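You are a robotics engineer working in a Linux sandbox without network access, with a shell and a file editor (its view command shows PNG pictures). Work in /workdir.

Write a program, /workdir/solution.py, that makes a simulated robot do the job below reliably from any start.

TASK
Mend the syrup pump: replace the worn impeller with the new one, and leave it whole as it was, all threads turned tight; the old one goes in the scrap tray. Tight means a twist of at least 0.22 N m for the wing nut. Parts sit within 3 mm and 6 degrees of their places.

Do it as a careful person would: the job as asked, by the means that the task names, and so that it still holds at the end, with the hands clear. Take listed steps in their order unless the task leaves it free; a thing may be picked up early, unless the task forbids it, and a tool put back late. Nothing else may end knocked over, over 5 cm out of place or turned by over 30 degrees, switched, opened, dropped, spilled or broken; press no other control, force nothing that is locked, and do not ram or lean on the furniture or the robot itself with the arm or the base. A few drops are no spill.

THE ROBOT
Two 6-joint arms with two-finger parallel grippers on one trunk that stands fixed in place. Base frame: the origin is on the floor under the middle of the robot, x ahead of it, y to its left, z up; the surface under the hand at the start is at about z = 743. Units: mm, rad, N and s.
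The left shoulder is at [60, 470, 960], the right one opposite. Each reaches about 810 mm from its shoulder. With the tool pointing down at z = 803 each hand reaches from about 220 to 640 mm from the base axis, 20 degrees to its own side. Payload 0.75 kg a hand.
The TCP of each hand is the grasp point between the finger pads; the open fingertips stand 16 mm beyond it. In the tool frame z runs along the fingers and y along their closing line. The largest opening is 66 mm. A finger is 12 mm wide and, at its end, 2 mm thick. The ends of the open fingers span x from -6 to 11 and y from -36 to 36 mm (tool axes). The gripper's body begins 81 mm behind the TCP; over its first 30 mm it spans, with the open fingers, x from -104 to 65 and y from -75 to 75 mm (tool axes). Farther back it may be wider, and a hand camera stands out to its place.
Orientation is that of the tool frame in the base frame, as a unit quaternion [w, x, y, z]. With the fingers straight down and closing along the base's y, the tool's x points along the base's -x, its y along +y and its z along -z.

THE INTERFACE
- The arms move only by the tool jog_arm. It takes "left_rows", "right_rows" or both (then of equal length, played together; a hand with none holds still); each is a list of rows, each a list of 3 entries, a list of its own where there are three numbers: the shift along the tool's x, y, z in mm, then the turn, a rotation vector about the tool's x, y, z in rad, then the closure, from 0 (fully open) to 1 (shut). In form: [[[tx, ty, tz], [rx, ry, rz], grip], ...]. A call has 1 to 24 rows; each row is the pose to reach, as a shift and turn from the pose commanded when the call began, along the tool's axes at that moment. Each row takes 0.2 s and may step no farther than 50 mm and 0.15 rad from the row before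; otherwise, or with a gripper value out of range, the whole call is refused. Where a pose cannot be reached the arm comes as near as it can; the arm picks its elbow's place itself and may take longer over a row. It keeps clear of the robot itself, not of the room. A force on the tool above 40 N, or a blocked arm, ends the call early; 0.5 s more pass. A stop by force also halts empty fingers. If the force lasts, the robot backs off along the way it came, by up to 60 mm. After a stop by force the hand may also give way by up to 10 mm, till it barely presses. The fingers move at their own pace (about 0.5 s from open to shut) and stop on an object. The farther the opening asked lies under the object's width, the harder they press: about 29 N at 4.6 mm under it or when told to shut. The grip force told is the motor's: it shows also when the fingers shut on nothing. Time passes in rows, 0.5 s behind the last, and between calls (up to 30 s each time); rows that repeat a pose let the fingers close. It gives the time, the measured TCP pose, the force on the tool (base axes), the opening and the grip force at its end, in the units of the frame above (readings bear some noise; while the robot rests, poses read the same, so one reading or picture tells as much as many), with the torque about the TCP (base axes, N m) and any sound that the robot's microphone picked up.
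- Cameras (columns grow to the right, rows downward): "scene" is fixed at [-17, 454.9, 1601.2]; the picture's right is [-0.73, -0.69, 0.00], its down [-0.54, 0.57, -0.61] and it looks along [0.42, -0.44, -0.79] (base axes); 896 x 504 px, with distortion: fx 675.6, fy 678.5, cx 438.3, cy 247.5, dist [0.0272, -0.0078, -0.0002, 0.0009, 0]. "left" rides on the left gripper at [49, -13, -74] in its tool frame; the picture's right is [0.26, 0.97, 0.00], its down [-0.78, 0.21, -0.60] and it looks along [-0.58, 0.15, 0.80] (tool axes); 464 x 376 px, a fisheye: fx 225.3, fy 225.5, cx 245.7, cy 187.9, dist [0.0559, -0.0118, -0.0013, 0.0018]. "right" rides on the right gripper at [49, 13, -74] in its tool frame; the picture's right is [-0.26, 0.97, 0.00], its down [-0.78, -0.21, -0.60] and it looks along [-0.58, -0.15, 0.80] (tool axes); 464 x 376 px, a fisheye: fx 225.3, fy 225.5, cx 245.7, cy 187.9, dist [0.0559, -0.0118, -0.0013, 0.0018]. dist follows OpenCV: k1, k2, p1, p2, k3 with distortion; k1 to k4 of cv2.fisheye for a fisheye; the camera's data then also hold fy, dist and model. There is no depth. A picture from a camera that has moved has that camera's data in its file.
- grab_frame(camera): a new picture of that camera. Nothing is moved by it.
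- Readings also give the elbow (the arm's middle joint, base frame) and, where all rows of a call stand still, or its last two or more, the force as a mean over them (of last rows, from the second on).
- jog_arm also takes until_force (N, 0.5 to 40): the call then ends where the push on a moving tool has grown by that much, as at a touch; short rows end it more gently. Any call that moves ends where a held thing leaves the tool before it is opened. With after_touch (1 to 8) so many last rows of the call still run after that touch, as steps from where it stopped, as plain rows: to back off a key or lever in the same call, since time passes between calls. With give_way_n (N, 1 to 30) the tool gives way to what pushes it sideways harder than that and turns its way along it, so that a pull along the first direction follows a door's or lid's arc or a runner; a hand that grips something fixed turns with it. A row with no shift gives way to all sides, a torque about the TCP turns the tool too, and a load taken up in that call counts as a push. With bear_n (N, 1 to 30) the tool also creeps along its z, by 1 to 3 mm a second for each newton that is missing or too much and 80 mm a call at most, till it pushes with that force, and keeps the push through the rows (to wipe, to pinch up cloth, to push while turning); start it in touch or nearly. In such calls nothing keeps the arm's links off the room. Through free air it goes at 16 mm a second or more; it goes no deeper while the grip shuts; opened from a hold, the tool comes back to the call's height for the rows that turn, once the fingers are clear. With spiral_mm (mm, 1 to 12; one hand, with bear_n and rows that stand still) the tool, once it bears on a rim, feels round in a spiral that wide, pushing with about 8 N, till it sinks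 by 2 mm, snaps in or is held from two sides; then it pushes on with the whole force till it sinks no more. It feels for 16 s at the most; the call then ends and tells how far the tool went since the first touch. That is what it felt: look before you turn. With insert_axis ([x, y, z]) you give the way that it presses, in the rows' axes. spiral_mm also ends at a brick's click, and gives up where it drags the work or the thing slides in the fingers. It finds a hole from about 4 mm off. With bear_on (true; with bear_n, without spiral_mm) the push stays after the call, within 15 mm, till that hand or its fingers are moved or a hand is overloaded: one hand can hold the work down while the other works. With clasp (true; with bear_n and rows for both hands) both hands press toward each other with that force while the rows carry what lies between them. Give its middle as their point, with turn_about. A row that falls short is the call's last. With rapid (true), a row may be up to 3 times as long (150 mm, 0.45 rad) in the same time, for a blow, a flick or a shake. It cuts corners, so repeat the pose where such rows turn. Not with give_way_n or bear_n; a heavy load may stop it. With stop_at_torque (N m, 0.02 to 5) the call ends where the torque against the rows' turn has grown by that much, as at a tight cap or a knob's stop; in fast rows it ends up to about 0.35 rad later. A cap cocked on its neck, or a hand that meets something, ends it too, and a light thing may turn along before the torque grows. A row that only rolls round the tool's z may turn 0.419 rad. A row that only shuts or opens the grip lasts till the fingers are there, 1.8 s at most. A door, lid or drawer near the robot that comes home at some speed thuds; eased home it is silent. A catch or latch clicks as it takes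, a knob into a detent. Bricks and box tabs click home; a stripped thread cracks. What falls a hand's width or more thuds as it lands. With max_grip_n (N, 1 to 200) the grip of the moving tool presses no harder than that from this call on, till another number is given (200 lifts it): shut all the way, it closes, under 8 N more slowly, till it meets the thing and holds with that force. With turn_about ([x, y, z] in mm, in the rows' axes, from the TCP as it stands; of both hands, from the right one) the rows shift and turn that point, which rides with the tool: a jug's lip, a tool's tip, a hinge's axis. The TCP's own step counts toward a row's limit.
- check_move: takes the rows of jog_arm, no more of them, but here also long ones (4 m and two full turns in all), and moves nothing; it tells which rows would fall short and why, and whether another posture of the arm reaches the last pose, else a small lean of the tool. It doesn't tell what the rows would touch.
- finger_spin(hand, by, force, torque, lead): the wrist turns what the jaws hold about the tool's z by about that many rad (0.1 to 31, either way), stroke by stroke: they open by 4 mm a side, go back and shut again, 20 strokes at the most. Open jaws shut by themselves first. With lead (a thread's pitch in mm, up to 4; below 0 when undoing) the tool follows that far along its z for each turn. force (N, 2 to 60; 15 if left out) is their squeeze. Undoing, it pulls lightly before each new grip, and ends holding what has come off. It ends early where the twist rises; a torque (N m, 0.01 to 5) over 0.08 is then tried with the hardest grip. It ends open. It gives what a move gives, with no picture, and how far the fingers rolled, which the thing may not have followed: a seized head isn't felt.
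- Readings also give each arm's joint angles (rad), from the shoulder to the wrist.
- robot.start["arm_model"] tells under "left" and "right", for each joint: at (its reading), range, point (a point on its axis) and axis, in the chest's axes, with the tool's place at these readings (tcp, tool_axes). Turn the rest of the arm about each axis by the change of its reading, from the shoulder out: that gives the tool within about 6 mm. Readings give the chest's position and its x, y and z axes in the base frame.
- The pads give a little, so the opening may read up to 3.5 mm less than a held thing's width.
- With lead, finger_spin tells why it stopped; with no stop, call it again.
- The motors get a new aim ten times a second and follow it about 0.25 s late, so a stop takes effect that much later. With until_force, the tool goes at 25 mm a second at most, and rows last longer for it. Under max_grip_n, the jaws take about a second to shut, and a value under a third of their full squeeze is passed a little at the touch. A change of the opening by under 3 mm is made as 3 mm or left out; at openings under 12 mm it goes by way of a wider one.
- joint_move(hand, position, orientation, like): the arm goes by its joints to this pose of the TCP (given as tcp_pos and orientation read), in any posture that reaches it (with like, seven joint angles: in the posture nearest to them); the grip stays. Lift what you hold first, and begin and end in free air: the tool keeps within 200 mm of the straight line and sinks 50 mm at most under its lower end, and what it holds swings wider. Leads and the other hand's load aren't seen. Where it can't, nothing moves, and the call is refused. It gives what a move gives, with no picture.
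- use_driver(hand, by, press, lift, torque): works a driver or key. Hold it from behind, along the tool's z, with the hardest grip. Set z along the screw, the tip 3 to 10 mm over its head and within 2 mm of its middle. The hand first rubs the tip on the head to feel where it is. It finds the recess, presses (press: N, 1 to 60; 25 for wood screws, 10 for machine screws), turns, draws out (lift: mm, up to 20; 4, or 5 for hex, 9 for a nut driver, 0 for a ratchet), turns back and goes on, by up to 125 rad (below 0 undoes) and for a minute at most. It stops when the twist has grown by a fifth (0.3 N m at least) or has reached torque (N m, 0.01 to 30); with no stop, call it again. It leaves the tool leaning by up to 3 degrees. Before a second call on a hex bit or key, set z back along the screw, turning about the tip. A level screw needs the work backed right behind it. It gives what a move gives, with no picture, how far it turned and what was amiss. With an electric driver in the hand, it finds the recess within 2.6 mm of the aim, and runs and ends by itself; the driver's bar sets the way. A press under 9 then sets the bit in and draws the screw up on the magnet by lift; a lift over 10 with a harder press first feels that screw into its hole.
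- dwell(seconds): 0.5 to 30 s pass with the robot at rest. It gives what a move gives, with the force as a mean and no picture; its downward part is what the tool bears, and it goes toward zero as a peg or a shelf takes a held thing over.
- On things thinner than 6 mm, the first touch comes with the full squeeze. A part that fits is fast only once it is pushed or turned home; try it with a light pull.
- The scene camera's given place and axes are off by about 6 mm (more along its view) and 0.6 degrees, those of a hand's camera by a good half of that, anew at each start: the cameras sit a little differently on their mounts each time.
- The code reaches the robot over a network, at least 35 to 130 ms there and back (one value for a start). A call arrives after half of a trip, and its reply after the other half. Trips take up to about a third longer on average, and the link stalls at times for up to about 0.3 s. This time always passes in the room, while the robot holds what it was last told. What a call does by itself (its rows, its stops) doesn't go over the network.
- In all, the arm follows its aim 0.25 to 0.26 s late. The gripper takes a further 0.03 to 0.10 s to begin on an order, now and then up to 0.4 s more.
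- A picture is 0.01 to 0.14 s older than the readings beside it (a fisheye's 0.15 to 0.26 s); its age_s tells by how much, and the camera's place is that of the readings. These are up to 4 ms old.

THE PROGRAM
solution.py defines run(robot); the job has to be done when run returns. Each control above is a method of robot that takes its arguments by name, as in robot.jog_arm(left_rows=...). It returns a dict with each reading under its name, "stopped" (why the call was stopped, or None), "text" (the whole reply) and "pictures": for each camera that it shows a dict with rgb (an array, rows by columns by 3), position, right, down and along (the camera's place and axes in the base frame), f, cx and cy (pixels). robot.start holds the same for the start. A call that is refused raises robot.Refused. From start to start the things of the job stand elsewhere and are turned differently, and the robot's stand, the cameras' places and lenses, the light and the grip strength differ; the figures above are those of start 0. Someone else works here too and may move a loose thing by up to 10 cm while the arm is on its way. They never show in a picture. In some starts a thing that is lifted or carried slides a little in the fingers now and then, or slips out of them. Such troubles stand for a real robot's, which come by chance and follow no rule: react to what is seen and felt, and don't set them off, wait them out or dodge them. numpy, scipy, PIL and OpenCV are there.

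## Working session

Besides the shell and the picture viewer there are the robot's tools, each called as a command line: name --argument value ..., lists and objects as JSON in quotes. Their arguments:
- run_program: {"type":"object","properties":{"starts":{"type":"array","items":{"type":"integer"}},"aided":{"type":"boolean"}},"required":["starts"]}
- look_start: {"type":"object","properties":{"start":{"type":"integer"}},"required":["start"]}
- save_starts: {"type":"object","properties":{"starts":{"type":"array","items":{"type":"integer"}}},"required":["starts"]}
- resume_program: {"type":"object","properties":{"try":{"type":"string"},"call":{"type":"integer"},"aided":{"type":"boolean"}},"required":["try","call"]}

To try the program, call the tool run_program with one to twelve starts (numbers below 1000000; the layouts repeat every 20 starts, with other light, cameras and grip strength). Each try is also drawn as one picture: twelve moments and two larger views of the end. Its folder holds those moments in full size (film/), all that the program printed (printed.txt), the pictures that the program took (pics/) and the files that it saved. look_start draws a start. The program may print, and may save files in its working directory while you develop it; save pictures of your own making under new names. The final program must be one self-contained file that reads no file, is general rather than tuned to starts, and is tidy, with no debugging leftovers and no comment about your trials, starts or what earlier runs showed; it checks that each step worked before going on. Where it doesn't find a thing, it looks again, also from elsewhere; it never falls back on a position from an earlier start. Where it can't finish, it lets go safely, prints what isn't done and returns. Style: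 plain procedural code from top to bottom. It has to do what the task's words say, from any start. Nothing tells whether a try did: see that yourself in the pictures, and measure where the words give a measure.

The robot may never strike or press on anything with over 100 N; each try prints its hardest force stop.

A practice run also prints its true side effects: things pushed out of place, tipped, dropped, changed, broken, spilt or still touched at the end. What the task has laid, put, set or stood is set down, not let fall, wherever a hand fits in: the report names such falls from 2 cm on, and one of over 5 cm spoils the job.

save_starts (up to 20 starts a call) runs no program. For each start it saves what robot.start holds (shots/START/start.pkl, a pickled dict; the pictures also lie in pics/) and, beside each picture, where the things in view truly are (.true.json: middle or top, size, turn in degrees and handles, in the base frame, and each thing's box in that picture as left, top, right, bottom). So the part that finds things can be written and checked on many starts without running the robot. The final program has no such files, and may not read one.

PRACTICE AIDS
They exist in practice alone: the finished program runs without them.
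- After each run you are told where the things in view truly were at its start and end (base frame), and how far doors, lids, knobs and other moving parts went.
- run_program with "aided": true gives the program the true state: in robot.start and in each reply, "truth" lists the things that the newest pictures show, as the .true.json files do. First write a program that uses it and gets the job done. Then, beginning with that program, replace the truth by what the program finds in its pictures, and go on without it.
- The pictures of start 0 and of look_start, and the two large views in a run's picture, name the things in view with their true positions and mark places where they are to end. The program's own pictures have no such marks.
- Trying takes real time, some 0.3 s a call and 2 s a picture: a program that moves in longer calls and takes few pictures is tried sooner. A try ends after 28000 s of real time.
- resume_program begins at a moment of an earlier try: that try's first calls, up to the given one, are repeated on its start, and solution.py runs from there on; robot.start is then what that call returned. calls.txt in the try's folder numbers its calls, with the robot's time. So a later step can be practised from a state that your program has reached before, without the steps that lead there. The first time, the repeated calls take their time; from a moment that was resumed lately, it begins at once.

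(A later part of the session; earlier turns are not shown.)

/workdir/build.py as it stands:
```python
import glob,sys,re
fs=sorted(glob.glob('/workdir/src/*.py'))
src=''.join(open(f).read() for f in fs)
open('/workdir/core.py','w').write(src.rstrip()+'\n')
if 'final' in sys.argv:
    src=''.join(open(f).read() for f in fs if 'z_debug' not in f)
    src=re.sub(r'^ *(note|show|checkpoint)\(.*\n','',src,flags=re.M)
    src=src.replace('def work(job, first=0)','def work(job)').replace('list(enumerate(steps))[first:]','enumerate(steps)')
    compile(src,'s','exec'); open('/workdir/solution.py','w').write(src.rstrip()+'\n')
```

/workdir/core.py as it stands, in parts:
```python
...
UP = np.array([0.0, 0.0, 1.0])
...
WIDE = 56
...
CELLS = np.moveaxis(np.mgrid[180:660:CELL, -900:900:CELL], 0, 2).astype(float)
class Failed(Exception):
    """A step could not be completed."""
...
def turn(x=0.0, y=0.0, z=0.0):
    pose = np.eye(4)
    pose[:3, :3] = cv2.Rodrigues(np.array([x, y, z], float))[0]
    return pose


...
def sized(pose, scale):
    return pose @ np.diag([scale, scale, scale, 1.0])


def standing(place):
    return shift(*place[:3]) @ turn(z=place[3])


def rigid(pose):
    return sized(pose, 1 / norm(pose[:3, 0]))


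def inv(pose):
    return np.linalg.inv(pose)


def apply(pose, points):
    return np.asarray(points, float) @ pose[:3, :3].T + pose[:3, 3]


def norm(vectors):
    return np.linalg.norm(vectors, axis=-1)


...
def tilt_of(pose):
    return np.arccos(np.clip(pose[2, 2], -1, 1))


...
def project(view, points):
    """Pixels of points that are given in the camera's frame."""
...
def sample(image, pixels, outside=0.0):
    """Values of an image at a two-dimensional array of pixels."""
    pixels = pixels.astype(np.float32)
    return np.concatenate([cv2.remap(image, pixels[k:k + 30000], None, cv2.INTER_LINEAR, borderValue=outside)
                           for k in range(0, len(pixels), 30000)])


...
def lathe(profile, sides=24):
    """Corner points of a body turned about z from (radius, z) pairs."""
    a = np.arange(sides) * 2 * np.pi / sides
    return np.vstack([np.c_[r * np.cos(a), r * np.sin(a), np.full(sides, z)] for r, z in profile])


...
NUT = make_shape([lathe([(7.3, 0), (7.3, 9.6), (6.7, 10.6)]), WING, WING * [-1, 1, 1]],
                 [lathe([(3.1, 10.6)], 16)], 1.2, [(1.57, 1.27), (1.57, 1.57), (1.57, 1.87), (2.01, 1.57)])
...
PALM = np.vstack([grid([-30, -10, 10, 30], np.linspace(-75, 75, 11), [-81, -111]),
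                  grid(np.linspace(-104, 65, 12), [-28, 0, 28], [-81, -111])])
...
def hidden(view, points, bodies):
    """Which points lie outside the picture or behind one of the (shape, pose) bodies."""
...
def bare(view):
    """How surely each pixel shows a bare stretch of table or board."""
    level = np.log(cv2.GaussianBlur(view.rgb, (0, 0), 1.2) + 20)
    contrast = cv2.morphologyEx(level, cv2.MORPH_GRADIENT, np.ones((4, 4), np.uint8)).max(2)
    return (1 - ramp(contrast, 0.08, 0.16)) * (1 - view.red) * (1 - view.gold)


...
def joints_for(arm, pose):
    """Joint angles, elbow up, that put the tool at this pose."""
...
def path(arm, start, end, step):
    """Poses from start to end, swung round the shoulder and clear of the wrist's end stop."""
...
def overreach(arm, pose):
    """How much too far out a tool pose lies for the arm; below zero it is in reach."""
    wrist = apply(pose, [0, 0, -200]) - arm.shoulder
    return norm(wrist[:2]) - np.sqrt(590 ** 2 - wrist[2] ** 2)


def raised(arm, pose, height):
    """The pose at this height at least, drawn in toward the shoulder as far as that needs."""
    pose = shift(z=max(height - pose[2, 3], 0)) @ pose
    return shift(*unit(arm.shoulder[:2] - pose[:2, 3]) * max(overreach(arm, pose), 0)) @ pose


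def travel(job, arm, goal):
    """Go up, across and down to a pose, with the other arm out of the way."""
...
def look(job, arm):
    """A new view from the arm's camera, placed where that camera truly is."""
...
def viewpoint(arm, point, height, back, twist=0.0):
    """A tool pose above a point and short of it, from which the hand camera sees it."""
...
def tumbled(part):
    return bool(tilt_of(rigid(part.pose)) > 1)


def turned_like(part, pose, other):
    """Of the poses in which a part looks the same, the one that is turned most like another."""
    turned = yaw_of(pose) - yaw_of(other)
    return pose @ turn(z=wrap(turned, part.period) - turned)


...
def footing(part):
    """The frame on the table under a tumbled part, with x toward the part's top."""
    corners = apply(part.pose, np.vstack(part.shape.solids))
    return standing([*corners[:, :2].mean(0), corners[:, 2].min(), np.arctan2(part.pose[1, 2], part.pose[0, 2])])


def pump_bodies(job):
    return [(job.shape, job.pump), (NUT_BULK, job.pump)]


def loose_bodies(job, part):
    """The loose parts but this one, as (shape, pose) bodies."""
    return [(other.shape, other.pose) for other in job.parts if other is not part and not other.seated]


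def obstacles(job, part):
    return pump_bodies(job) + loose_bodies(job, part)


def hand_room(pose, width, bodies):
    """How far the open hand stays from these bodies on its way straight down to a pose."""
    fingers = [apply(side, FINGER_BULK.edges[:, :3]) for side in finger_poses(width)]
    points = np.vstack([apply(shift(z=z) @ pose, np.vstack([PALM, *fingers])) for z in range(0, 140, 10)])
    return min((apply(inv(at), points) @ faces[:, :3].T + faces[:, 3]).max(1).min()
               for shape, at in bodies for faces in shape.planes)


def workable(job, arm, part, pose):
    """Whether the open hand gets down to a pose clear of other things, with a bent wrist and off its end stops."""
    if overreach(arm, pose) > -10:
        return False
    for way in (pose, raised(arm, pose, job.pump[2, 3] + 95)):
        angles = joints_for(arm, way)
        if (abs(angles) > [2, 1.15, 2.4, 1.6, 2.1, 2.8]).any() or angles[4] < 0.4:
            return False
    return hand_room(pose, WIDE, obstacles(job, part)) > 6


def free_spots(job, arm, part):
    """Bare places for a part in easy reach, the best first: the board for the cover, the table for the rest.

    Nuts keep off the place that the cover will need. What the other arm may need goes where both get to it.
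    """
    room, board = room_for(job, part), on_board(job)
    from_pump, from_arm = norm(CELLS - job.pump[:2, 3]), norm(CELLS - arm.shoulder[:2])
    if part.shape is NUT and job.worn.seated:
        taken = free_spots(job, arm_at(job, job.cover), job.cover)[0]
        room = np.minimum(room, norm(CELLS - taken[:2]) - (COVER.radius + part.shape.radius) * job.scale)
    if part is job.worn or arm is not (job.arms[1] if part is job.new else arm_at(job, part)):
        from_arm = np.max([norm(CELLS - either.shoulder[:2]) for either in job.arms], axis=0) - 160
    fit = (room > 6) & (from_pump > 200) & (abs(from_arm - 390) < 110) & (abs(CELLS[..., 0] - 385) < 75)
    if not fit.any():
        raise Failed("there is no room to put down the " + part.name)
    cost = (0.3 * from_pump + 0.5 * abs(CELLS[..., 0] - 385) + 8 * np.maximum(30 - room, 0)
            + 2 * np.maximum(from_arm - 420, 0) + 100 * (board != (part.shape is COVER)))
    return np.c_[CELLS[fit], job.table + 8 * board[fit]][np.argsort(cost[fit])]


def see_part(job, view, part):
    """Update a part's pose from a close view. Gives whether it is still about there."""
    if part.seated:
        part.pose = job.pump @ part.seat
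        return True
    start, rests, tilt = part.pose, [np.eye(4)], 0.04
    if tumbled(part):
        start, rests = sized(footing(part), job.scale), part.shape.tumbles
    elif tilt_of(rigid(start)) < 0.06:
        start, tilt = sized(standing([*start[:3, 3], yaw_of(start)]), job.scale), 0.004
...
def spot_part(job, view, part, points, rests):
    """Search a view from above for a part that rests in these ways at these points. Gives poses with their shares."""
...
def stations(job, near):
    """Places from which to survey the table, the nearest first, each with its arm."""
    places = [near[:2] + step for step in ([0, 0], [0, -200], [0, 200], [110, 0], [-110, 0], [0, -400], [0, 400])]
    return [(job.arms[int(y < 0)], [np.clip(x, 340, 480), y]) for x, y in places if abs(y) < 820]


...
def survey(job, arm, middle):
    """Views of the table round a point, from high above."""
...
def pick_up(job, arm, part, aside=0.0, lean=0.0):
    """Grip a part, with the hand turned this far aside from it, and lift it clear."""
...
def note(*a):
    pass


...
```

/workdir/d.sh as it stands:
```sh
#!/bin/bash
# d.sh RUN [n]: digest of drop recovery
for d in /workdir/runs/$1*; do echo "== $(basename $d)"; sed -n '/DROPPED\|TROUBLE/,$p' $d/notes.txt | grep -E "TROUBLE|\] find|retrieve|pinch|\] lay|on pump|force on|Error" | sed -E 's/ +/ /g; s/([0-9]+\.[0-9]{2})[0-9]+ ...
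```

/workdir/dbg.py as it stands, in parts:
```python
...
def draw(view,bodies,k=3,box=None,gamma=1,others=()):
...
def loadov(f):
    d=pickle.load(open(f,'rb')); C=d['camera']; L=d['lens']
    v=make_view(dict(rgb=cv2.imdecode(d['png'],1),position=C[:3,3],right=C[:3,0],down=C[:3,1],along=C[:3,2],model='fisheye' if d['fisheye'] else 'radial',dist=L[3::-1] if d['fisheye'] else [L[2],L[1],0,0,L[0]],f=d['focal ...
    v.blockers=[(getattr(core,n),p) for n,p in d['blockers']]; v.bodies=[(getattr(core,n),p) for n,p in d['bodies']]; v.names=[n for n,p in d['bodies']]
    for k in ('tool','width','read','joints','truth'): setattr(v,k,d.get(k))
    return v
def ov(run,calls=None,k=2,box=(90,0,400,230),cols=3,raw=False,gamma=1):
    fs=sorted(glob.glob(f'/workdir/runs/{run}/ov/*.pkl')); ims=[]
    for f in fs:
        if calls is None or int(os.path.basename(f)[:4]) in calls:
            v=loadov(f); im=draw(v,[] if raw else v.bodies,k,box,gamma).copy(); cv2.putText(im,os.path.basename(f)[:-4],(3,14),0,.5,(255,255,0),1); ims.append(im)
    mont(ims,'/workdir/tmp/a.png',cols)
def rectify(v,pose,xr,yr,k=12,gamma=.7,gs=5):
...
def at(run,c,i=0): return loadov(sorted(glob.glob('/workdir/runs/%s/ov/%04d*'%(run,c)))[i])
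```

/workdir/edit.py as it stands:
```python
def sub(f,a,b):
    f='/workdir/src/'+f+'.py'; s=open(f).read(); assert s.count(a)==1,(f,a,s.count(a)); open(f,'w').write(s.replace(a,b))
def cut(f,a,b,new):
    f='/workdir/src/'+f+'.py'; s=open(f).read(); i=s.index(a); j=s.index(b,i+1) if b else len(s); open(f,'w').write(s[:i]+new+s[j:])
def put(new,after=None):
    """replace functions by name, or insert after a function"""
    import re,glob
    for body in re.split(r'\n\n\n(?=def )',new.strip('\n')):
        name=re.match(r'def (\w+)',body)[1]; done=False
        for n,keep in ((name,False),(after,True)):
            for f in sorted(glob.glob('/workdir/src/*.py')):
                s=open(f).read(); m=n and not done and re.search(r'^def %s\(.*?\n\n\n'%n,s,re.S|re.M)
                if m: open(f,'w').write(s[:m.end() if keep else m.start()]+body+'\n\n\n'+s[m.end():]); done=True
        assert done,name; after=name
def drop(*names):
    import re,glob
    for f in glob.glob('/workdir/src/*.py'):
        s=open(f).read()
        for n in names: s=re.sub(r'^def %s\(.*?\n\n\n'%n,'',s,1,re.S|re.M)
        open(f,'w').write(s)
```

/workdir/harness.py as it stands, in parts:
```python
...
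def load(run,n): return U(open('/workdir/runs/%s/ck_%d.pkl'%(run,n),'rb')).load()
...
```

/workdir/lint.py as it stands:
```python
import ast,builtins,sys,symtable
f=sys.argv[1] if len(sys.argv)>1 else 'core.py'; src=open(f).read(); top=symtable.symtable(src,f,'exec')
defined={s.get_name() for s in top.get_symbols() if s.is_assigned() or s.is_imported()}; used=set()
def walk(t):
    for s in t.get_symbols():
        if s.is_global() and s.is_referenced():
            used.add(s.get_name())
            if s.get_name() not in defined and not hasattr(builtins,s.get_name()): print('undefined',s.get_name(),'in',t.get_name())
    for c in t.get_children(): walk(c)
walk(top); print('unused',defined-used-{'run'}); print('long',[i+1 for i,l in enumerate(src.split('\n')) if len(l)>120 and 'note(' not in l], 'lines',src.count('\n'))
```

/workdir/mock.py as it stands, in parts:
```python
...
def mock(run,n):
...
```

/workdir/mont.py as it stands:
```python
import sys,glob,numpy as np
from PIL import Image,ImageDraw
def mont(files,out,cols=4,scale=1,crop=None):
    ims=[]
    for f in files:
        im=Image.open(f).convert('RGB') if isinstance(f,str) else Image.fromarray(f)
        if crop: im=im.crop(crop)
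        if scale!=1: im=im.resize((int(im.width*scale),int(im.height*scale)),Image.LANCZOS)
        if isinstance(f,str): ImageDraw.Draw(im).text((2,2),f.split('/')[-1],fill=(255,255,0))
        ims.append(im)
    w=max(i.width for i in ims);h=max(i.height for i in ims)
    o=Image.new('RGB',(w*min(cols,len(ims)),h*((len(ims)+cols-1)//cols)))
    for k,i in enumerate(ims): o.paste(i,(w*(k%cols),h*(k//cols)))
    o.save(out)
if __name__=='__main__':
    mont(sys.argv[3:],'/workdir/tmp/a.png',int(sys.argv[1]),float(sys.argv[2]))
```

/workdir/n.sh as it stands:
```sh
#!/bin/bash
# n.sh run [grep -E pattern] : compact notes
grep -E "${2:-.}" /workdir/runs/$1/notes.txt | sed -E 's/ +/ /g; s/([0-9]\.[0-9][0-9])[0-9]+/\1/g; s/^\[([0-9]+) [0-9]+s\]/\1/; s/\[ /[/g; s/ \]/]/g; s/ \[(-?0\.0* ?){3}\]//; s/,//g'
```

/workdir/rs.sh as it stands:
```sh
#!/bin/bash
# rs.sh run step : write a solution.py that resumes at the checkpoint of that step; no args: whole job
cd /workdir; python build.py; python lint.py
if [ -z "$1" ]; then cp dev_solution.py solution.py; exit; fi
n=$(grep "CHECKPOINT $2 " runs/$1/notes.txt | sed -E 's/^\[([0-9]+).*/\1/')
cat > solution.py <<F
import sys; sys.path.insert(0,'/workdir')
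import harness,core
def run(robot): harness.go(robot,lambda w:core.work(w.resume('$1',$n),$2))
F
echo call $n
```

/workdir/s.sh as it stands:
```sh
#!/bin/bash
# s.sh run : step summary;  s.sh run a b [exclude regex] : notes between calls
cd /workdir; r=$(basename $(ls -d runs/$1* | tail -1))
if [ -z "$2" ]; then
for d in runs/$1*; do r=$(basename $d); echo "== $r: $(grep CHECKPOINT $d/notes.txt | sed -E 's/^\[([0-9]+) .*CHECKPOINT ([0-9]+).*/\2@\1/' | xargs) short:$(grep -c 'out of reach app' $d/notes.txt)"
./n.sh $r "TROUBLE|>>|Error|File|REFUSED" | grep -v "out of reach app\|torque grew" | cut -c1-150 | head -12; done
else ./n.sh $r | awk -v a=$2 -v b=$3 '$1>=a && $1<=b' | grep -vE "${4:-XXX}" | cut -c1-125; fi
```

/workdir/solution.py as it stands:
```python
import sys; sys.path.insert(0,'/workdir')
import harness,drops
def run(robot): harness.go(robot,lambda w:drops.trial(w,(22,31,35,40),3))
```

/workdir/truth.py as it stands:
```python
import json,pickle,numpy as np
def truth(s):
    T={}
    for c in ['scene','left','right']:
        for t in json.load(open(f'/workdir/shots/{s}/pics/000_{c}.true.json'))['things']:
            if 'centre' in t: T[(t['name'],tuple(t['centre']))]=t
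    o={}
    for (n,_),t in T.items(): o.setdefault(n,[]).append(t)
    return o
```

```bash
cd /workdir && for r in 033_start46 033_start48 033_start50 033_start53 032_start46 032_start48; do echo $r $(grep "\] see " runs/$r/notes.txt | sed -E 's/^\[([0-9]+) .*impeller ([0-9]\.[0-9]{2}).*\] ([0-9]\.[0-9]).*/\1:\2\/\3/' | xargs); done; grep -m2 -B0 "out of reach" runs/033_start22/notes.txt | cut -c1-400; python - <<'E'
import pickle
L=pickle.load(open('/workdir/runs/033_start22/log.pkl','rb'))
print(L[130][2]['text'][:700]); print(L[130][2]['right_tcp_pos'])
E
./d.sh 033_start50 200 | tr '|' '\n' | grep -v find | tail -n +10 | paste -sd'|'
```

```text
033_start46 55:0.76/0.0 57:0.78/0.0 72:0.64/1.5 75:0.56/1.5 77:0.55/1.5 104:0.59/1.5 107:0.84/1.5 109:0.80/1.5 134:0.74/0.0 136:0.74/0.0 152:0.20/1.5 158:0.17/2.2 164:0.31/1.4 170:0.18/2.3 176:0.40/1.4 178:0.41/1.4 183:0.42/1.4 188:0.42/1.4 193:0.43/1.4
033_start48 51:0.71/0.0 53:0.76/0.0 87:0.11/2.3 100:0.15/1.5 114:0.12/2.3 127:0.22/1.5 141:0.11/1.5 154:0.22/1.5 168:0.10/1.5
033_start50 52:0.82/0.0 54:0.78/0.0 71:0.63/1.5 75:0.61/1.5 78:0.60/1.5 103:0.63/1.5 106:0.85/1.5 108:0.80/1.5 133:0.73/0.0 135:0.70/0.0 154:0.18/1.5 164:0.07/1.5 170:0.08/2.3 176:0.17/2.2 186:0.15/2.3 192:0.24/1.6 198:0.16/2.3 204:0.22/1.6 210:0.18/1.5 216:0.15/2.3 222:0.15/2.3 229:0.08/1.5 236:0.12/2.3 242:0.12/1.5 250:0.40/1.5 253:0.15/1.5 255:0.12/2.3 268:0.56/1.5 271:0.13/1.5 274:0.13/2.3 287:0.56/1.5 290:0.50/2.1 292:0.53/2.2 305:0.57/1.5 309:0.50/2.3 311:0.17/2.3 325:0.56/1.5 330:0.57/1.5 334:0.38/2.3 338:0.18/2.3 351:0.54/1.5 356:0.55/1.5 361:0.55/1.5 365:0.32/2.3 367:0.20/2.3 380:0.55/1.5 384:0.56/2.3 388:0.18/2.3 400:0.54/1.5 404:0.50/2.3 406:0.21/2.3 420:0.56/1.5
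033_start53 51:0.82/0.0 53:0.78/0.0 68:0.80/1.5 72:0.84/1.5 75:0.80/1.5 107:0.72/0.0 109:0.67/0.0 124:0.16/2.2 130:0.70/2.3 134:0.82/2.3 136:0.80/2.3 159:0.77/2.3 162:0.70/2.3 164:0.71/2.3 190:0.70/0.0 192:0.67/0.0 207:0.27/1.5 213:0.09/2.3 219:0.02/2.3 225:0.77/0.1 227:0.74/0.1
032_start46 55:0.81/0.0 57:0.76/0.0 72:0.75/2.3 77:0.73/2.3 82:0.74/2.3 87:0.73/2.3
032_start48 51:0.72/0.0 53:0.74/0.0 72:0.78/2.3 77:0.76/2.3 82:0.77/2.3 87:0.79/2.3
[130 217s]   >> jog_arm {'right hand out of reach, approached as far as the arm can': "row 14 (row 14: the arm would meet the robot's body; short by 4.0 mm and 0.0 rad)"}
--
[138 233s]   >> jog_arm {'right hand out of reach, approached as far as the arm can': "row 13 (row 13: the arm would meet the robot's body; short by 5.0 mm and 0.0 rad)"}
time_s: 217.4
left_tcp_pos: [335.4, 559.1, 1046.5]
left_orientation: [0.016, -0.018, 0.999, -0.03]
left_ft_force: [7.3, 1.8, 0.8]
left_ft_torque: [0.08, -0.2, 0.04]
left_grip_width: 65.9
left_finger_force: 0.0
left_joint angles: [-0.36, -0.236, 0.0, 1.873, 0.068, 1.496, -0.33]
left_elbow: [49.0, 465.9, 1266.0]
right_tcp_pos: [190.3, -349.1, 854.8]
right_orientation: [0.009, -0.387, 0.922, 0.01]
right_ft_force: [-0.7, 1.6, 5.6]
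right_ft_torque: [-0.13, 0.21, 0.0]
right_grip_width: 43.9
right_finger_force: 0.0
right_joint angles: [0.735, -0.337, 0.0, 2.676, 0.016, 0.78, -0.072]
right_elbow: [27.9, -498.9, 1262.9]
right hand out of reach, approached as far as the arm can: row 14 (row 14: the ar
[190.3, -349.1, 854.8]
250 retrieve 0 [ 434 -136 761] 1.56 |264 pinch 0.00 [-0.65 -0.56 -2.48]|268 retrieve 0 [ 434 -136 757] 1.52 |283 pinch 0.00 [-1.19 -1.00 -2.71 ]|287 retrieve 6 [ 435 -135 752] 1.51 |301 pinch 0.00 [-0.23 -0.08 -1.06]|305 retrieve 14 [ 437 -135 745] 1.54 |320 pinch 0.00 [0.59 1.66 3.92]|325 step the hand can't get at the new impeller|330 retrieve 14 [ 436 -134 742 ] 1.51 |346 pinch 0.00 [-0.24 0.07 -3.30]|351 step the hand can't get at the new impeller|356 step the hand can't get at the new impeller|361 retrieve 14 [ 437 -134 741 ] 1.50 |375 pinch 0.00 [-1.06 -2.24 -4.09]|380 retrieve 14 [ 436 -135 746] 1.52 |395 pinch 0.00 [ 1.71 2.56 -2.03 ]|400 retrieve 14 [ 437 -135 746] 1.56 |415 pinch 0.00 [-0.89 0.77 -2.10]|420 step the hand can't get at the new impeller
```

```bash
cd /workdir && python - <<'E'
from dbg import *
ims=[]
for r,cs in (('033_start50',[71,250,268,287]),('033_start46',[104,178]),('033_start53',[159,225])):
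    for f in sorted(glob.glob(f'runs/{r}/ov/*.pkl')):
        if int(os.path.basename(f)[:4]) in cs:
            v=loadov(f); c=project(v,apply(inv(v.camera)@v.bodies[0][1],[[0,0,20]]))[0]; c=np.clip(c,70,[394,306])
            im=draw(v,v.bodies,2,(c[0]-70,c[1]-65,c[0]+70,c[1]+65),1).copy(); cv2.putText(im,r[-2:]+' '+os.path.basename(f)[:4],(3,14),0,.5,(255,255,0),1); ims.append(im)
mont(ims,'tmp/a.png',4)
E
```

```text
(no output)
```

View /workdir/tmp/a.png

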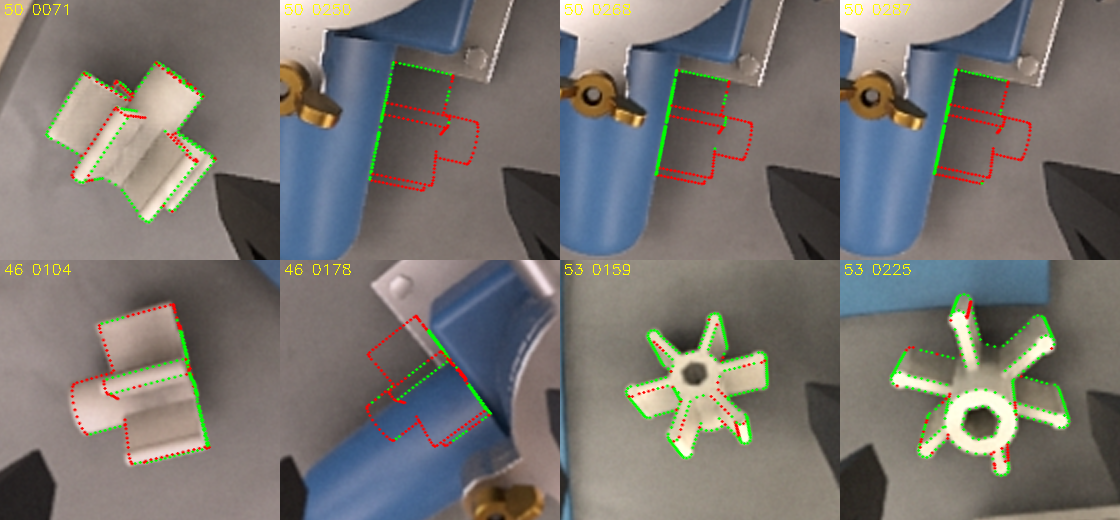

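```bash
cd /workdir && ./s.sh 033_start31 100 170 "merit|settle|slide|anchor" | cut -c1-140; echo; ./s.sh 030_start31 | cut -c1-200
```

```text
100 rolled 5.87 13.20 [6.6 6.9 -0.5] [-0.03 0.09 -0.1]
103 nut 0.98 0.70 [0.69 -0.16 4.40 -0.00 0.00 0.03]
106 shut wing nut 12.60 30.20
107 rolled 3.55 12.60 [2.1 2.8 5.8] [-0.18 0.12 -0.05]
118 nut 1.00 0.63 [-0.34 -0.41 4.28 0. -0. 0.50]
121 shut wing nut 13.50 30.80
122 rolled 5.87 13.50 [12.0 11.1 -0.6] [-0.2 0.17 -0.01]
129 nut 0.95 0.69 [0.65 -0.10 6.07 -0.00 0.00 0.06]
135 shut wing nut 12.60 30.30
136 rolled 3.53 12.60 [-5.7 -5.8 4.8] [0.18 -0.16 -0.04]
145 held 0.65 [0.87 -0.81 0.01 0. 0.00 0.05]
145 aside [384. -336. 743.05] 47.46
156 CHECKPOINT 20 drop
158 see wing nut 0.56 0.56 [0.74 0.42 -3.78 0.00 0.00 0.00] 0.00
161 see wing nut 0.57 0.57 [-1.29 0.23 4.34 -0. 0. -0.00] 0.00
165 shut wing nut 13.50 30.00
168 >> jog_arm {'heard': 'thud'}
169 TROUBLE step DROPPED

== 030_start31: 0@0 1@19 2@39 3@49 4@133 5@226 6@304 7@337 8@340 9@394 10@422 11@457 12@474 13@514 14@627 15@736 16@838 99@840 short:0
```

```bash
cd /workdir && ./s.sh 032_start31 85 134 "merit|settle|anchor" | cut -c1-140; ./s.sh 033_start31 107 118 | cut -c1-120; cat runs/032_start31/printed.txt
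```

```text
85 shut wing nut 12.60 30.60
86 rolled 3.57 12.60 [-5.0 -5.5 0.9] [0.23 -0.24 -0.03]
89 nut 1.00 0.63 [-0.16 -0.40 3.40 0.00 0. 0.46]
90 shut wing nut 13.50 30.40
91 rolled 5.87 12.60 [-1.9 -3.0 4.1] [0.01 0.01 -0.04]
94 nut 1.00 0.63 [0.48 -0.37 5.00 0.00 0.00 2.92]
96 shut wing nut 12.60 30.20
97 rolled 3.81 12.60 [-6.7 -5.4 5.3] [0.05 0.0 -0.1]
98 slide 0.00 0 [-0.1 0. -7.] [-4.6 -2.9 -5.8]
99 slide 2.50 0 [-0.3 -0. -6.9] [-1.5 -1.3 -10.9]
100 slide 2.60 1 [-0.3 -0.1 -6.9] [-0.7 -0.8 -9.6]
104 nut 1.00 0.65 [-0.31 -0.50 4.52 0.00 -0. 0.47]
105 shut wing nut 13.50 30.10
106 rolled 5.87 12.60 [-4.2 -3.0 6.4] [-0.02 0.01 -0.09]
107 slide 0.00 0 [-0.2 0. -6.9] [-6.4 -6.2 -2.6]
108 slide 2.40 0 [-0.2 0.1 -6.9] [-4.5 -4.8 -13.6]
109 slide 0.00 1 [-0.2 0.1 -6.9] [-4.3 -4.8 -11.0]
113 nut 1.00 0.60 [0.32 -0.07 7.1 0.00 0.00 2.91]
116 shut wing nut 12.60 29.30
117 rolled 3.82 12.60 [2.5 1.8 0.4] [0.21 -0.17 -0.02]
118 slide 0.00 0 [1.2 1.5 -3.9] [0.3 -0.1 -3.6]
119 slide 0.30 0 [0.9 1.3 -1.] [4.3 4.0 -3.9]
120 slide 0.80 0 [-0.4 0.3 1.] [-0.5 -0.7 -5.8]
122 >> jog_arm {'stopped': 'stopped in row 6 (right hand): the held thing left the tool; the commanded pose is now the measur
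122 TROUBLE take_off_nut stopped in row 6 (right hand): the held thing left the tool; the commanded pose is now the measured 
128 on pump wing nut 0.34 [-107.54 -34.80 8.37 0. -0. 1.95]
132 find wing nut [554.13 -152.23 753.85] 1.57 0.53 [0.54 0.33 0.28 0.25 0.18 0.17 0.17 0.16 0.15 0.12 0.0]
132 CHECKPOINT 20 drop
134 see wing nut 0.53 0.53 [1.37 3.93 -3.08 -0.13 0.04 3.11] 1.57
134 retrieve 1 [557.06 -151.68 749.82] 1.57 [0.57 1.06 0.83 -0. 1.24 -2.78]
107 rolled 3.55 12.60 [2.1 2.8 5.8] [-0.18 0.12 -0.05]
108 slide 0.00 0 [0. 0.1 -7.] [-1.3 -0.7 2.7]
109 slide 2.50 0 [-0.1 0.1 -6.9] [5.4 4.5 1.0]
110 slide 4.90 0 [-0.1 0.1 -6.9] [0.6 1.2 -3.0]
111 slide 7.40 0 [-0.1 0.1 -7.] [4.8 5.4 -1.9]
112 slide 10.00 0 [-0.2 0.2 -6.9] [2.6 2.4 -9.1]
113 slide 11.90 0 [-0.2 0.2 -6.9] [-4.0 -4.5 -10.2]
114 slide 12.70 1 [-0.6 0. -6.] [-6.9 -7.0 -17.2]
118 anchor 0.54 [2. 2. 0. -1. -4. -1.]
118 nut 1.00 0.63 [-0.34 -0.41 4.28 0. -0. 0.50]
all 3
```

```bash
cd /workdir && cat > tmp/e.py <<'E'
import sys; sys.path.insert(0,'/workdir')
from edit import *
put('''
def workable(job, arm, part, pose):
    """Whether the open hand gets down to a pose clear of the trunk and of other things, in an easy posture."""
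    if overreach(arm, pose) > -10 or apply(pose, PALM)[:, 0].min() < 130:
        return False
    for way in (pose, raised(arm, pose, job.pump[2, 3] + 95)):
        angles = joints_for(arm, way)
        if (abs(angles) > [2, 1.15, 2.55, 1.6, 2.1, 2.8]).any() or angles[4] < 0.4:
            return False
    return hand_room(pose, WIDE, obstacles(job, part)) > 6


def likely_places(job, view, part):
    """The places on the table below a view where the colours suit a part, and nothing else is known to be."""
    busy = 1 - bare(view)
    sign = {"wing nut": view.gold, "worn impeller": view.brown * busy,
            "new impeller": (1 - view.brown) * busy, "cover": cv2.dilate(busy, np.ones((25, 25)))}[part.name]
    points = CELLS[norm(CELLS - view.camera[:2, 3]) < 230]
    tops = np.c_[points, np.full(len(points), job.table + 4 + part.hold)]
    tops = tops[sample(cv2.blur(sign, (9, 9)), project(view, apply(inv(view.camera), tops))[:, None])[:, 0] > 0.3]
    for margin in lathe([(part.shape.radius / 2, 0)], 6):
        tops = tops[~hidden(view, tops + margin * (part.shape is not NUT), pump_bodies(job))]
    for shape, pose in loose_bodies(job, part):
        tops = tops[norm(tops[:, :2] - pose[:2, 3]) > 1.4 * shape.radius]
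    return tops - part.hold * UP


def sight_part(job, arm, part):
    """Look at a loose part from as close as the hand safely gets. Gives whether it is there."""
    point = np.r_[max(part.pose[0, 3], 260), part.pose[1:3, 3]]
    for above in (65, 100, 140, 180):
        pose = viewpoint(arm, point, part.hold + above, 20)
        if hand_room(pose, arm.width, obstacles(job, part)) > 15:
            break
    travel(job, arm, pose)
    return see_part(job, look(job, arm), part)


def find_part(job, part):
    """Search the table for a loose part, outward from where it was last. A doubtful find gets a closer look."""
    last = part.pose
    for arm, middle in stations(job, last[:3, 3]):
        views = survey(job, arm, middle)
        for rests in ([np.eye(4)], part.shape.tumbles):
            found = [fit for view in views for fit in spot_part(job, view, part, likely_places(job, view, part), rests)]
            pose, share = max(found, key=lambda fit: fit[1], default=(last, 0.0))
            note("find", part.name, pose[:3, 3], tilt_of(rigid(pose)), share, [])
            part.pose = turned_like(part, pose, last)
            if (share > 0.5 and not tumbled(part)) or (share > 0.27 and sight_part(job, arm, part)):
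                return
    part.pose = last
    raise Failed("the %s is nowhere to be seen" % part.name)
''')
E
python tmp/e.py; python build.py; python lint.py; cat > t9.py <<'E'
from mock import *
for xy in ((215,-326),(183,-402),(230,-600)):
  for yaw in (0,1.5,3,-1.5):
    job=mock('030_start29',776); nut=job.nuts[2]; L=[]; core.note=lambda *a:a[0]=='retrieve' and L.append(a[1])
    nut.pose=sized(standing([*xy,job.table,yaw or 0]),job.scale)@NUT.tumbles[3]
    try: pick_up(job,job.arms[1],nut)
    except Failed as e: L.append(str(e))
    print(xy,yaw,L)
# upright fits on lying nuts, close views
import core
for run in ('032_start22','032_start31','033_start35'):
    job=harness.load(run,int(sorted(glob.glob(f'runs/{run}/ck_*'))[0].split('_')[-1][:-4])); S=[]
    import importlib; importlib.reload(core)
    import re
    for c in [int(m) for m in re.findall(r'\[(\d+) \d+s\] retrieve',open(f'runs/{run}/notes.txt').read())]:
        v=at(run,c); nut=job.nuts[0]; nut.shape=core.NUT; nut.seated=False; nut.pose=v.bodies[0][1]; f=footing(nut); best=0
        for yaw in (0,.5,1,1.57,2.1,2.6):
            nut.pose=sized(f@turn(z=yaw),job.scale); N=[]; core.note=lambda *a:N.append(a[2]); core.see_part(job,v,nut); best=max(best,N[0])
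        S.append(round(float(best),2))
    print(run,S)
E
python t9.py | cut -c1-140
```

```text
unused {'VANE'}
long [] lines 1789
(215, -326) 0 [0]
(215, -326) 1.5 [0]
(215, -326) 3 [10, 0]
(215, -326) -1.5 [5, 0]
(183, -402) 0 [0]
(183, -402) 1.5 [20, 0]
(183, -402) 3 [18, 0]
(183, -402) -1.5 [19, 0]
(230, -600) 0 [0]
(230, -600) 1.5 [5, 0]
(230, -600) 3 [8, 0]
(230, -600) -1.5 [0]
032_start22 [0.22, 0.23]
032_start31 [0.23, 0.34, 0.29, 0.29, 0.22, 0.25, 0.33, 0.23, 0.31, 0.32]
033_start35 [0.26, 0.28, 0.23]
```

```bash
cd /workdir && ./rs.sh && cat solution.py && rm -rf tmp/src_034 && cp -r src tmp/src_034
```

```text
unused {'VANE'}
long [] lines 1789
import sys; sys.path.insert(0,'/workdir')
import harness,core
def run(robot): harness.go(robot,core.run)
```

run_program --starts '[60,61,62,63,64,65,66,67,68,69,70,71]'

```text
start 60: the program ran to its end; ended at 1342 s after 818 calls; force stops 0; side effects: none; picture: runs/034_start60/film.png
truly, at the start (base frame, mm): syrup pump middle [386.0, 30.0, 802.0], turned -135.0 degrees; new impeller middle [403.0, -369.0, 774.0], turned 15.0 degrees; pump cover middle [360.0, 56.0, 861.0], turned -135.0 degrees; wing nut middle [395.0, 22.0, 864.0], turned 71.0 degrees; wing nut middle [366.0, 127.0, 865.0], turned -155.0 degrees; wing nut middle [289.0, 50.0, 864.0], turned -135.0 degrees; scrap tray top [399.0, 278.0, 747.0], turned -95.0 degrees; scrap tray middle [399.0, 278.0, 755.0], turned -95.0 degrees; drip insert middle [267.0, 508.0, 755.0], turned -80.0 degrees; spares board middle [365.0, -323.0, 747.0], turned -79.0 degrees; deli cup middle [657.0, 287.0, 781.0], turned 2.0 degrees
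truly, at the end (base frame, mm): syrup pump middle [386.0, 30.0, 802.0], turned -135.0 degrees; pump cover middle [360.0, 56.0, 861.0], turned -134.0 degrees; wing nut middle [395.0, 22.0, 864.0], turned -77.0 degrees; wing nut middle [366.0, 127.0, 864.0], turned 127.0 degrees; wing nut middle [289.0, 50.0, 864.0], turned -53.0 degrees; worn impeller middle [404.0, 279.0, 770.0], turned -109.0 degrees; scrap tray top [400.0, 277.0, 747.0], turned -95.0 degrees; drip insert middle [267.0, 508.0, 755.0], turned -80.0 degrees; spares board middle [365.0, -323.0, 747.0], turned -79.0 degrees; scrap tray middle [400.0, 277.0, 755.0], turned -95.0 degrees

start 61: the program ran to its end; ended at 1499 s after 921 calls; force stops 0; side effects: none; picture: runs/034_start61/film.png
truly, at the start (base frame, mm): syrup pump middle [300.0, -205.0, 794.0], turned -98.0 degrees; new impeller middle [380.0, -456.0, 770.0], turned 33.0 degrees; pump cover middle [267.0, -201.0, 847.0], turned -98.0 degrees; wing nut middle [311.0, -207.0, 851.0], turned -125.0 degrees; wing nut middle [233.0, -146.0, 850.0], turned -98.0 degrees; wing nut middle [220.0, -244.0, 851.0], turned 121.0 degrees; scrap tray top [393.0, 133.0, 745.0], turned -118.0 degrees; scrap tray middle [393.0, 133.0, 754.0], turned -118.0 degrees; spares board middle [347.0, -439.0, 745.0], turned -97.0 degrees; deli cup middle [660.0, 127.0, 778.0], turned -2.0 degrees; pump leaflet middle [681.0, -236.0, 880.0], turned -92.0 degrees; drip insert middle [284.0, 371.0, 754.0], turned -84.0 degrees
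truly, at the end (base frame, mm): syrup pump middle [298.0, -206.0, 794.0], turned -97.0 degrees; pump cover middle [265.0, -202.0, 847.0], turned -97.0 degrees; wing nut middle [309.0, -207.0, 850.0], turned -176.0 degrees; wing nut middle [230.0, -148.0, 850.0], turned -175.0 degrees; wing nut middle [219.0, -246.0, 850.0], turned 180.0 degrees; worn impeller middle [397.0, 139.0, 766.0], turned -87.0 degrees; scrap tray top [394.0, 132.0, 745.0], turned -118.0 degrees; spares board middle [347.0, -439.0, 745.0], turned -97.0 degrees

start 62: the program ran to its end; ended at 778 s after 518 calls; force stops 0; side effects: none; picture: runs/034_start62/film.png
truly, at the start (base frame, mm): syrup pump middle [384.0, -166.0, 797.0], turned -124.0 degrees; new impeller middle [469.0, -484.0, 771.0], turned -36.0 degrees; pump cover middle [355.0, -146.0, 853.0], turned -124.0 degrees; wing nut middle [393.0, -172.0, 857.0], turned 84.0 degrees; wing nut middle [349.0, -80.0, 857.0], turned -17.0 degrees; wing nut middle [291.0, -164.0, 857.0], turned 95.0 degrees; scrap tray top [419.0, 96.0, 746.0], turned -93.0 degrees; scrap tray middle [419.0, 96.0, 755.0], turned -93.0 degrees; drip insert middle [359.0, 321.0, 754.0], turned -88.0 degrees
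truly, at the end (base frame, mm): syrup pump middle [384.0, -166.0, 797.0], turned -124.0 degrees; pump cover middle [356.0, -146.0, 853.0], turned -124.0 degrees; wing nut middle [392.0, -225.0, 753.0], turned -23.0 degrees; wing nut middle [387.0, -335.0, 753.0], turned -140.0 degrees; wing nut middle [450.0, -310.0, 753.0], turned -168.0 degrees; worn impeller middle [426.0, 96.0, 768.0], turned -98.0 degrees; scrap tray top [419.0, 96.0, 746.0], turned -93.0 degrees; spares board middle [364.0, -517.0, 746.0], turned -103.0 degrees; drip insert middle [359.0, 321.0, 754.0], turned -88.0 degrees
Gave up: the hand can't get at the wing nut. Not done: turn wing nut 1 tight; turn wing nut 2 tight; turn wing nut 3 tight; see that the pump is whole.

start 63: the program ran to its end; ended at 1185 s after 742 calls; force stops 0; side effects: none; picture: runs/034_start63/film.png
truly, at the start (base frame, mm): syrup pump middle [326.0, -62.0, 804.0], turned -115.0 degrees; new impeller middle [358.0, -368.0, 777.0], turned -112.0 degrees; pump cover middle [293.0, -46.0, 861.0], turned -115.0 degrees; wing nut middle [337.0, -67.0, 865.0], turned -130.0 degrees; wing nut middle [276.0, 21.0, 865.0], turned -140.0 degrees; wing nut middle [230.0, -75.0, 866.0], turned -117.0 degrees; scrap tray top [495.0, 141.0, 750.0], turned -70.0 degrees; spares board middle [360.0, -353.0, 751.0], turned -98.0 degrees; scrap tray middle [495.0, 141.0, 760.0], turned -70.0 degrees; pump leaflet middle [663.0, -195.0, 885.0], turned -96.0 degrees; drip insert middle [367.0, 439.0, 759.0], turned -89.0 degrees
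truly, at the end (base frame, mm): syrup pump middle [325.0, -62.0, 804.0], turned -115.0 degrees; pump cover middle [293.0, -46.0, 861.0], turned -115.0 degrees; wing nut middle [336.0, -67.0, 864.0], turned -57.0 degrees; wing nut middle [275.0, 21.0, 864.0], turned 114.0 degrees; wing nut middle [230.0, -76.0, 864.0], turned -48.0 degrees; worn impeller middle [502.0, 147.0, 773.0], turned -85.0 degrees; scrap tray top [497.0, 140.0, 750.0], turned -70.0 degrees; drip insert middle [367.0, 439.0, 759.0], turned -89.0 degrees; spares board middle [360.0, -353.0, 751.0], turned -98.0 degrees

start 64: the program ran to its end; ended at 1304 s after 810 calls; force stops 0; side effects: none; picture: runs/034_start64/film.png
truly, at the start (base frame, mm): syrup pump middle [381.0, -40.0, 798.0], turned -55.0 degrees; new impeller middle [415.0, -428.0, 772.0], turned 173.0 degrees; pump cover middle [353.0, -59.0, 852.0], turned -55.0 degrees; wing nut middle [390.0, -34.0, 855.0], turned -55.0 degrees; wing nut middle [289.0, -42.0, 855.0], turned -55.0 degrees; wing nut middle [347.0, -125.0, 855.0], turned -55.0 degrees; scrap tray top [453.0, 285.0, 747.0], turned -116.0 degrees; scrap tray middle [453.0, 285.0, 755.0], turned -116.0 degrees
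truly, at the end (base frame, mm): syrup pump middle [380.0, -41.0, 798.0], turned -55.0 degrees; pump cover middle [352.0, -60.0, 852.0], turned -55.0 degrees; wing nut middle [389.0, -34.0, 855.0], turned -129.0 degrees; wing nut middle [289.0, -43.0, 855.0], turned -118.0 degrees; wing nut middle [347.0, -126.0, 855.0], turned -109.0 degrees; worn impeller middle [457.0, 289.0, 768.0], turned -17.0 degrees; scrap tray top [453.0, 285.0, 747.0], turned -116.0 degrees; drip insert middle [335.0, 469.0, 755.0], turned -80.0 degrees; spares board middle [431.0, -395.0, 747.0], turned -87.0 degrees; scrap tray middle [453.0, 285.0, 755.0], turned -116.0 degrees

start 65: the program ran to its end; ended at 1428 s after 912 calls; force stops 0; side effects: none; picture: runs/034_start65/film.png
truly, at the start (base frame, mm): syrup pump middle [365.0, -175.0, 804.0], turned -77.0 degrees; new impeller middle [296.0, -416.0, 778.0], turned 179.0 degrees; pump cover middle [331.0, -183.0, 860.0], turned -77.0 degrees; wing nut middle [376.0, -172.0, 863.0], turned 149.0 degrees; wing nut middle [277.0, -142.0, 863.0], turned 22.0 degrees; wing nut middle [300.0, -243.0, 864.0], turned 135.0 degrees; scrap tray top [361.0, 161.0, 752.0], turned -82.0 degrees; scrap tray middle [361.0, 161.0, 761.0], turned -82.0 degrees; spares board middle [391.0, -502.0, 752.0], turned -79.0 degrees; deli cup middle [630.0, 160.0, 784.0], turned 7.0 degrees; drip insert middle [222.0, 347.0, 760.0], turned -75.0 degrees; pump leaflet middle [686.0, -135.0, 880.0], turned -96.0 degrees
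truly, at the end (base frame, mm): syrup pump middle [365.0, -174.0, 804.0], turned -77.0 degrees; pump cover middle [330.0, -182.0, 860.0], turned -77.0 degrees; wing nut middle [376.0, -172.0, 863.0], turned 93.0 degrees; wing nut middle [276.0, -142.0, 863.0], turned -32.0 degrees; wing nut middle [300.0, -243.0, 863.0], turned -66.0 degrees; worn impeller middle [365.0, 167.0, 774.0], turned -58.0 degrees; scrap tray top [363.0, 159.0, 752.0], turned -82.0 degrees; spares board middle [391.0, -502.0, 752.0], turned -79.0 degrees

start 66: the program ran to its end; ended at 1254 s after 727 calls; force stops 0; side effects: none; picture: runs/034_start66/film.png
truly, at the start (base frame, mm): syrup pump middle [388.0, -187.0, 807.0], turned -119.0 degrees; new impeller middle [500.0, -397.0, 781.0], turned 161.0 degrees; pump cover middle [356.0, -170.0, 865.0], turned -119.0 degrees; wing nut middle [398.0, -193.0, 869.0], turned 164.0 degrees; wing nut middle [343.0, -101.0, 868.0], turned -119.0 degrees; wing nut middle [291.0, -195.0, 868.0], turned -21.0 degrees; scrap tray top [472.0, 147.0, 754.0], turned -76.0 degrees; scrap tray middle [472.0, 147.0, 763.0], turned -76.0 degrees; spares board middle [454.0, -452.0, 754.0], turned -80.0 degrees; drip insert middle [304.0, 367.0, 762.0], turned -76.0 degrees
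truly, at the end (base frame, mm): syrup pump middle [388.0, -187.0, 807.0], turned -119.0 degrees; new impeller middle [344.0, -163.0, 842.0], turned -178.0 degrees; pump cover middle [356.0, -170.0, 865.0], turned -119.0 degrees; wing nut middle [398.0, -192.0, 868.0], turned -91.0 degrees; wing nut middle [343.0, -101.0, 868.0], turned 111.0 degrees; wing nut middle [291.0, -195.0, 868.0], turned -80.0 degrees; worn impeller middle [480.0, 152.0, 777.0], turned -85.0 degrees; scrap tray top [473.0, 147.0, 754.0], turned -76.0 degrees; spares board middle [454.0, -452.0, 754.0], turned -80.0 degrees

start 67: the program ran to its end; ended at 1379 s after 818 calls; force stops 0; side effects: none; picture: runs/034_start67/film.png
truly, at the start (base frame, mm): syrup pump middle [357.0, -135.0, 796.0], turned -62.0 degrees; new impeller middle [339.0, -493.0, 768.0], turned 41.0 degrees; pump cover middle [324.0, -153.0, 855.0], turned -62.0 degrees; wing nut middle [368.0, -129.0, 858.0], turned -62.0 degrees; wing nut middle [258.0, -125.0, 860.0], turned -130.0 degrees; wing nut middle [309.0, -223.0, 858.0], turned -62.0 degrees; scrap tray top [411.0, 187.0, 741.0], turned -89.0 degrees; scrap tray middle [411.0, 187.0, 750.0], turned -89.0 degrees; pump leaflet middle [628.0, -120.0, 866.0], turned -92.0 degrees; deli cup middle [661.0, 153.0, 774.0], turned -3.0 degrees; spares board middle [316.0, -432.0, 740.0], turned -79.0 degrees
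truly, at the end (base frame, mm): syrup pump middle [357.0, -135.0, 796.0], turned -62.0 degrees; new impeller middle [312.0, -160.0, 832.0], turned 120.0 degrees; pump cover middle [324.0, -153.0, 855.0], turned -62.0 degrees; wing nut middle [368.0, -129.0, 858.0], turned 52.0 degrees; wing nut middle [258.0, -126.0, 858.0], turned 38.0 degrees; wing nut middle [309.0, -223.0, 858.0], turned 51.0 degrees; worn impeller middle [413.0, 192.0, 764.0], turned -31.0 degrees; scrap tray top [411.0, 187.0, 741.0], turned -89.0 degrees; spares board middle [317.0, -432.0, 740.0], turned -79.0 degrees

start 68: the program ran to its end; ended at 1314 s after 819 calls; force stops 0; side effects: none; picture: runs/034_start68/film.png
truly, at the start (base frame, mm): syrup pump middle [425.0, -175.0, 791.0], turned -79.0 degrees; new impeller middle [440.0, -535.0, 765.0], turned -31.0 degrees; pump cover middle [390.0, -182.0, 849.0], turned -79.0 degrees; wing nut middle [437.0, -172.0, 854.0], turned -177.0 degrees; wing nut middle [335.0, -138.0, 854.0], turned -173.0 degrees; wing nut middle [356.0, -243.0, 853.0], turned -139.0 degrees; scrap tray top [496.0, 105.0, 737.0], turned -106.0 degrees; scrap tray middle [496.0, 105.0, 745.0], turned -106.0 degrees; drip insert middle [361.0, 325.0, 746.0], turned -83.0 degrees
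truly, at the end (base frame, mm): syrup pump middle [425.0, -175.0, 791.0], turned -79.0 degrees; new impeller middle [376.0, -185.0, 826.0], turned 42.0 degrees; pump cover middle [389.0, -182.0, 849.0], turned -79.0 degrees; wing nut middle [437.0, -172.0, 852.0], turned 92.0 degrees; wing nut middle [335.0, -138.0, 852.0], turned -84.0 degrees; wing nut middle [356.0, -243.0, 852.0], turned 83.0 degrees; worn impeller middle [496.0, 111.0, 760.0], turned -47.0 degrees; scrap tray top [494.0, 107.0, 737.0], turned -107.0 degrees; spares board middle [439.0, -504.0, 738.0], turned -90.0 degrees

start 69: the program ran to its end; ended at 1485 s after 931 calls; force stops 0; side effects: none; picture: runs/034_start69/film.png
truly, at the start (base frame, mm): syrup pump middle [389.0, -125.0, 796.0], turned -85.0 degrees; new impeller middle [457.0, -437.0, 770.0], turned 17.0 degrees; pump cover middle [354.0, -129.0, 854.0], turned -85.0 degrees; wing nut middle [401.0, -124.0, 857.0], turned -150.0 degrees; wing nut middle [305.0, -80.0, 857.0], turned 43.0 degrees; wing nut middle [314.0, -186.0, 857.0], turned 94.0 degrees; scrap tray top [488.0, 65.0, 743.0], turned -99.0 degrees; scrap tray middle [488.0, 65.0, 752.0], turned -99.0 degrees; spares board middle [406.0, -523.0, 743.0], turned -97.0 degrees; drip insert middle [378.0, 311.0, 752.0], turned -86.0 degrees; pump leaflet middle [745.0, -301.0, 878.0], turned -87.0 degrees
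truly, at the end (base frame, mm): syrup pump middle [389.0, -126.0, 796.0], turned -85.0 degrees; new impeller middle [340.0, -130.0, 831.0], turned 35.0 degrees; pump cover middle [354.0, -129.0, 854.0], turned -85.0 degrees; wing nut middle [401.0, -124.0, 856.0], turned 46.0 degrees; wing nut middle [304.0, -80.0, 856.0], turned 37.0 degrees; wing nut middle [314.0, -186.0, 856.0], turned 27.0 degrees; worn impeller middle [495.0, 64.0, 766.0], turned -56.0 degrees; scrap tray top [488.0, 65.0, 743.0], turned -99.0 degrees; spares board middle [406.0, -523.0, 743.0], turned -97.0 degrees; drip insert middle [378.0, 311.0, 752.0], turned -86.0 degrees

start 70: the program ran to its end; ended at 1477 s after 909 calls; force stops 0; side effects: none; picture: runs/034_start70/film.png
truly, at the start (base frame, mm): syrup pump middle [401.0, -183.0, 791.0], turned -74.0 degrees; new impeller middle [449.0, -413.0, 762.0], turned -61.0 degrees; pump cover middle [365.0, -193.0, 851.0], turned -74.0 degrees; wing nut middle [413.0, -179.0, 856.0], turned -84.0 degrees; wing nut middle [305.0, -152.0, 853.0], turned -74.0 degrees; wing nut middle [336.0, -259.0, 853.0], turned -74.0 degrees; scrap tray top [482.0, 102.0, 735.0], turned -110.0 degrees; scrap tray middle [482.0, 102.0, 743.0], turned -110.0 degrees; spares board middle [413.0, -475.0, 735.0], turned -99.0 degrees; drip insert middle [332.0, 368.0, 743.0], turned -81.0 degrees
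truly, at the end (base frame, mm): syrup pump middle [401.0, -183.0, 791.0], turned -74.0 degrees; new impeller middle [351.0, -197.0, 827.0], turned -14.0 degrees; pump cover middle [364.0, -193.0, 851.0], turned -74.0 degrees; wing nut middle [413.0, -180.0, 853.0], turned 17.0 degrees; wing nut middle [305.0, -153.0, 853.0], turned -152.0 degrees; wing nut middle [335.0, -259.0, 853.0], turned -154.0 degrees; worn impeller middle [487.0, 105.0, 758.0], turned -45.0 degrees; scrap tray top [482.0, 101.0, 735.0], turned -110.0 degrees; spares board middle [413.0, -475.0, 735.0], turned -99.0 degrees; drip insert middle [332.0, 368.0, 743.0], turned -81.0 degrees

start 71: the program ran to its end; ended at 1430 s after 898 calls; force stops 0; side effects: none; picture: runs/034_start71/film.png
truly, at the start (base frame, mm): syrup pump middle [416.0, -119.0, 799.0], turned -67.0 degrees; new impeller middle [273.0, -428.0, 774.0], turned 104.0 degrees; pump cover middle [385.0, -132.0, 854.0], turned -67.0 degrees; wing nut middle [426.0, -114.0, 856.0], turned -67.0 degrees; wing nut middle [326.0, -103.0, 857.0], turned -165.0 degrees; wing nut middle [366.0, -195.0, 857.0], turned -93.0 degrees; scrap tray top [421.0, 126.0, 749.0], turned -75.0 degrees; scrap tray middle [421.0, 126.0, 758.0], turned -75.0 degrees; drip insert middle [360.0, 349.0, 757.0], turned -88.0 degrees; pump leaflet middle [680.0, -252.0, 884.0], turned -95.0 degrees; spares board middle [332.0, -512.0, 749.0], turned -104.0 degrees; deli cup middle [715.0, 76.0, 781.0], turned -6.0 degrees
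truly, at the end (base frame, mm): syrup pump middle [415.0, -118.0, 799.0], turned -68.0 degrees; new impeller middle [371.0, -136.0, 832.0], turned 114.0 degrees; pump cover middle [384.0, -131.0, 854.0], turned -68.0 degrees; wing nut middle [425.0, -114.0, 856.0], turned -84.0 degrees; wing nut middle [325.0, -100.0, 856.0], turned 70.0 degrees; wing nut middle [364.0, -193.0, 856.0], turned 59.0 degrees; worn impeller middle [422.0, 127.0, 770.0], turned -33.0 degrees; scrap tray top [421.0, 126.0, 749.0], turned -75.0 degrees; spares board middle [332.0, -512.0, 749.0], turned -104.0 degrees; drip insert middle [360.0, 349.0, 757.0], turned -88.0 degrees
```

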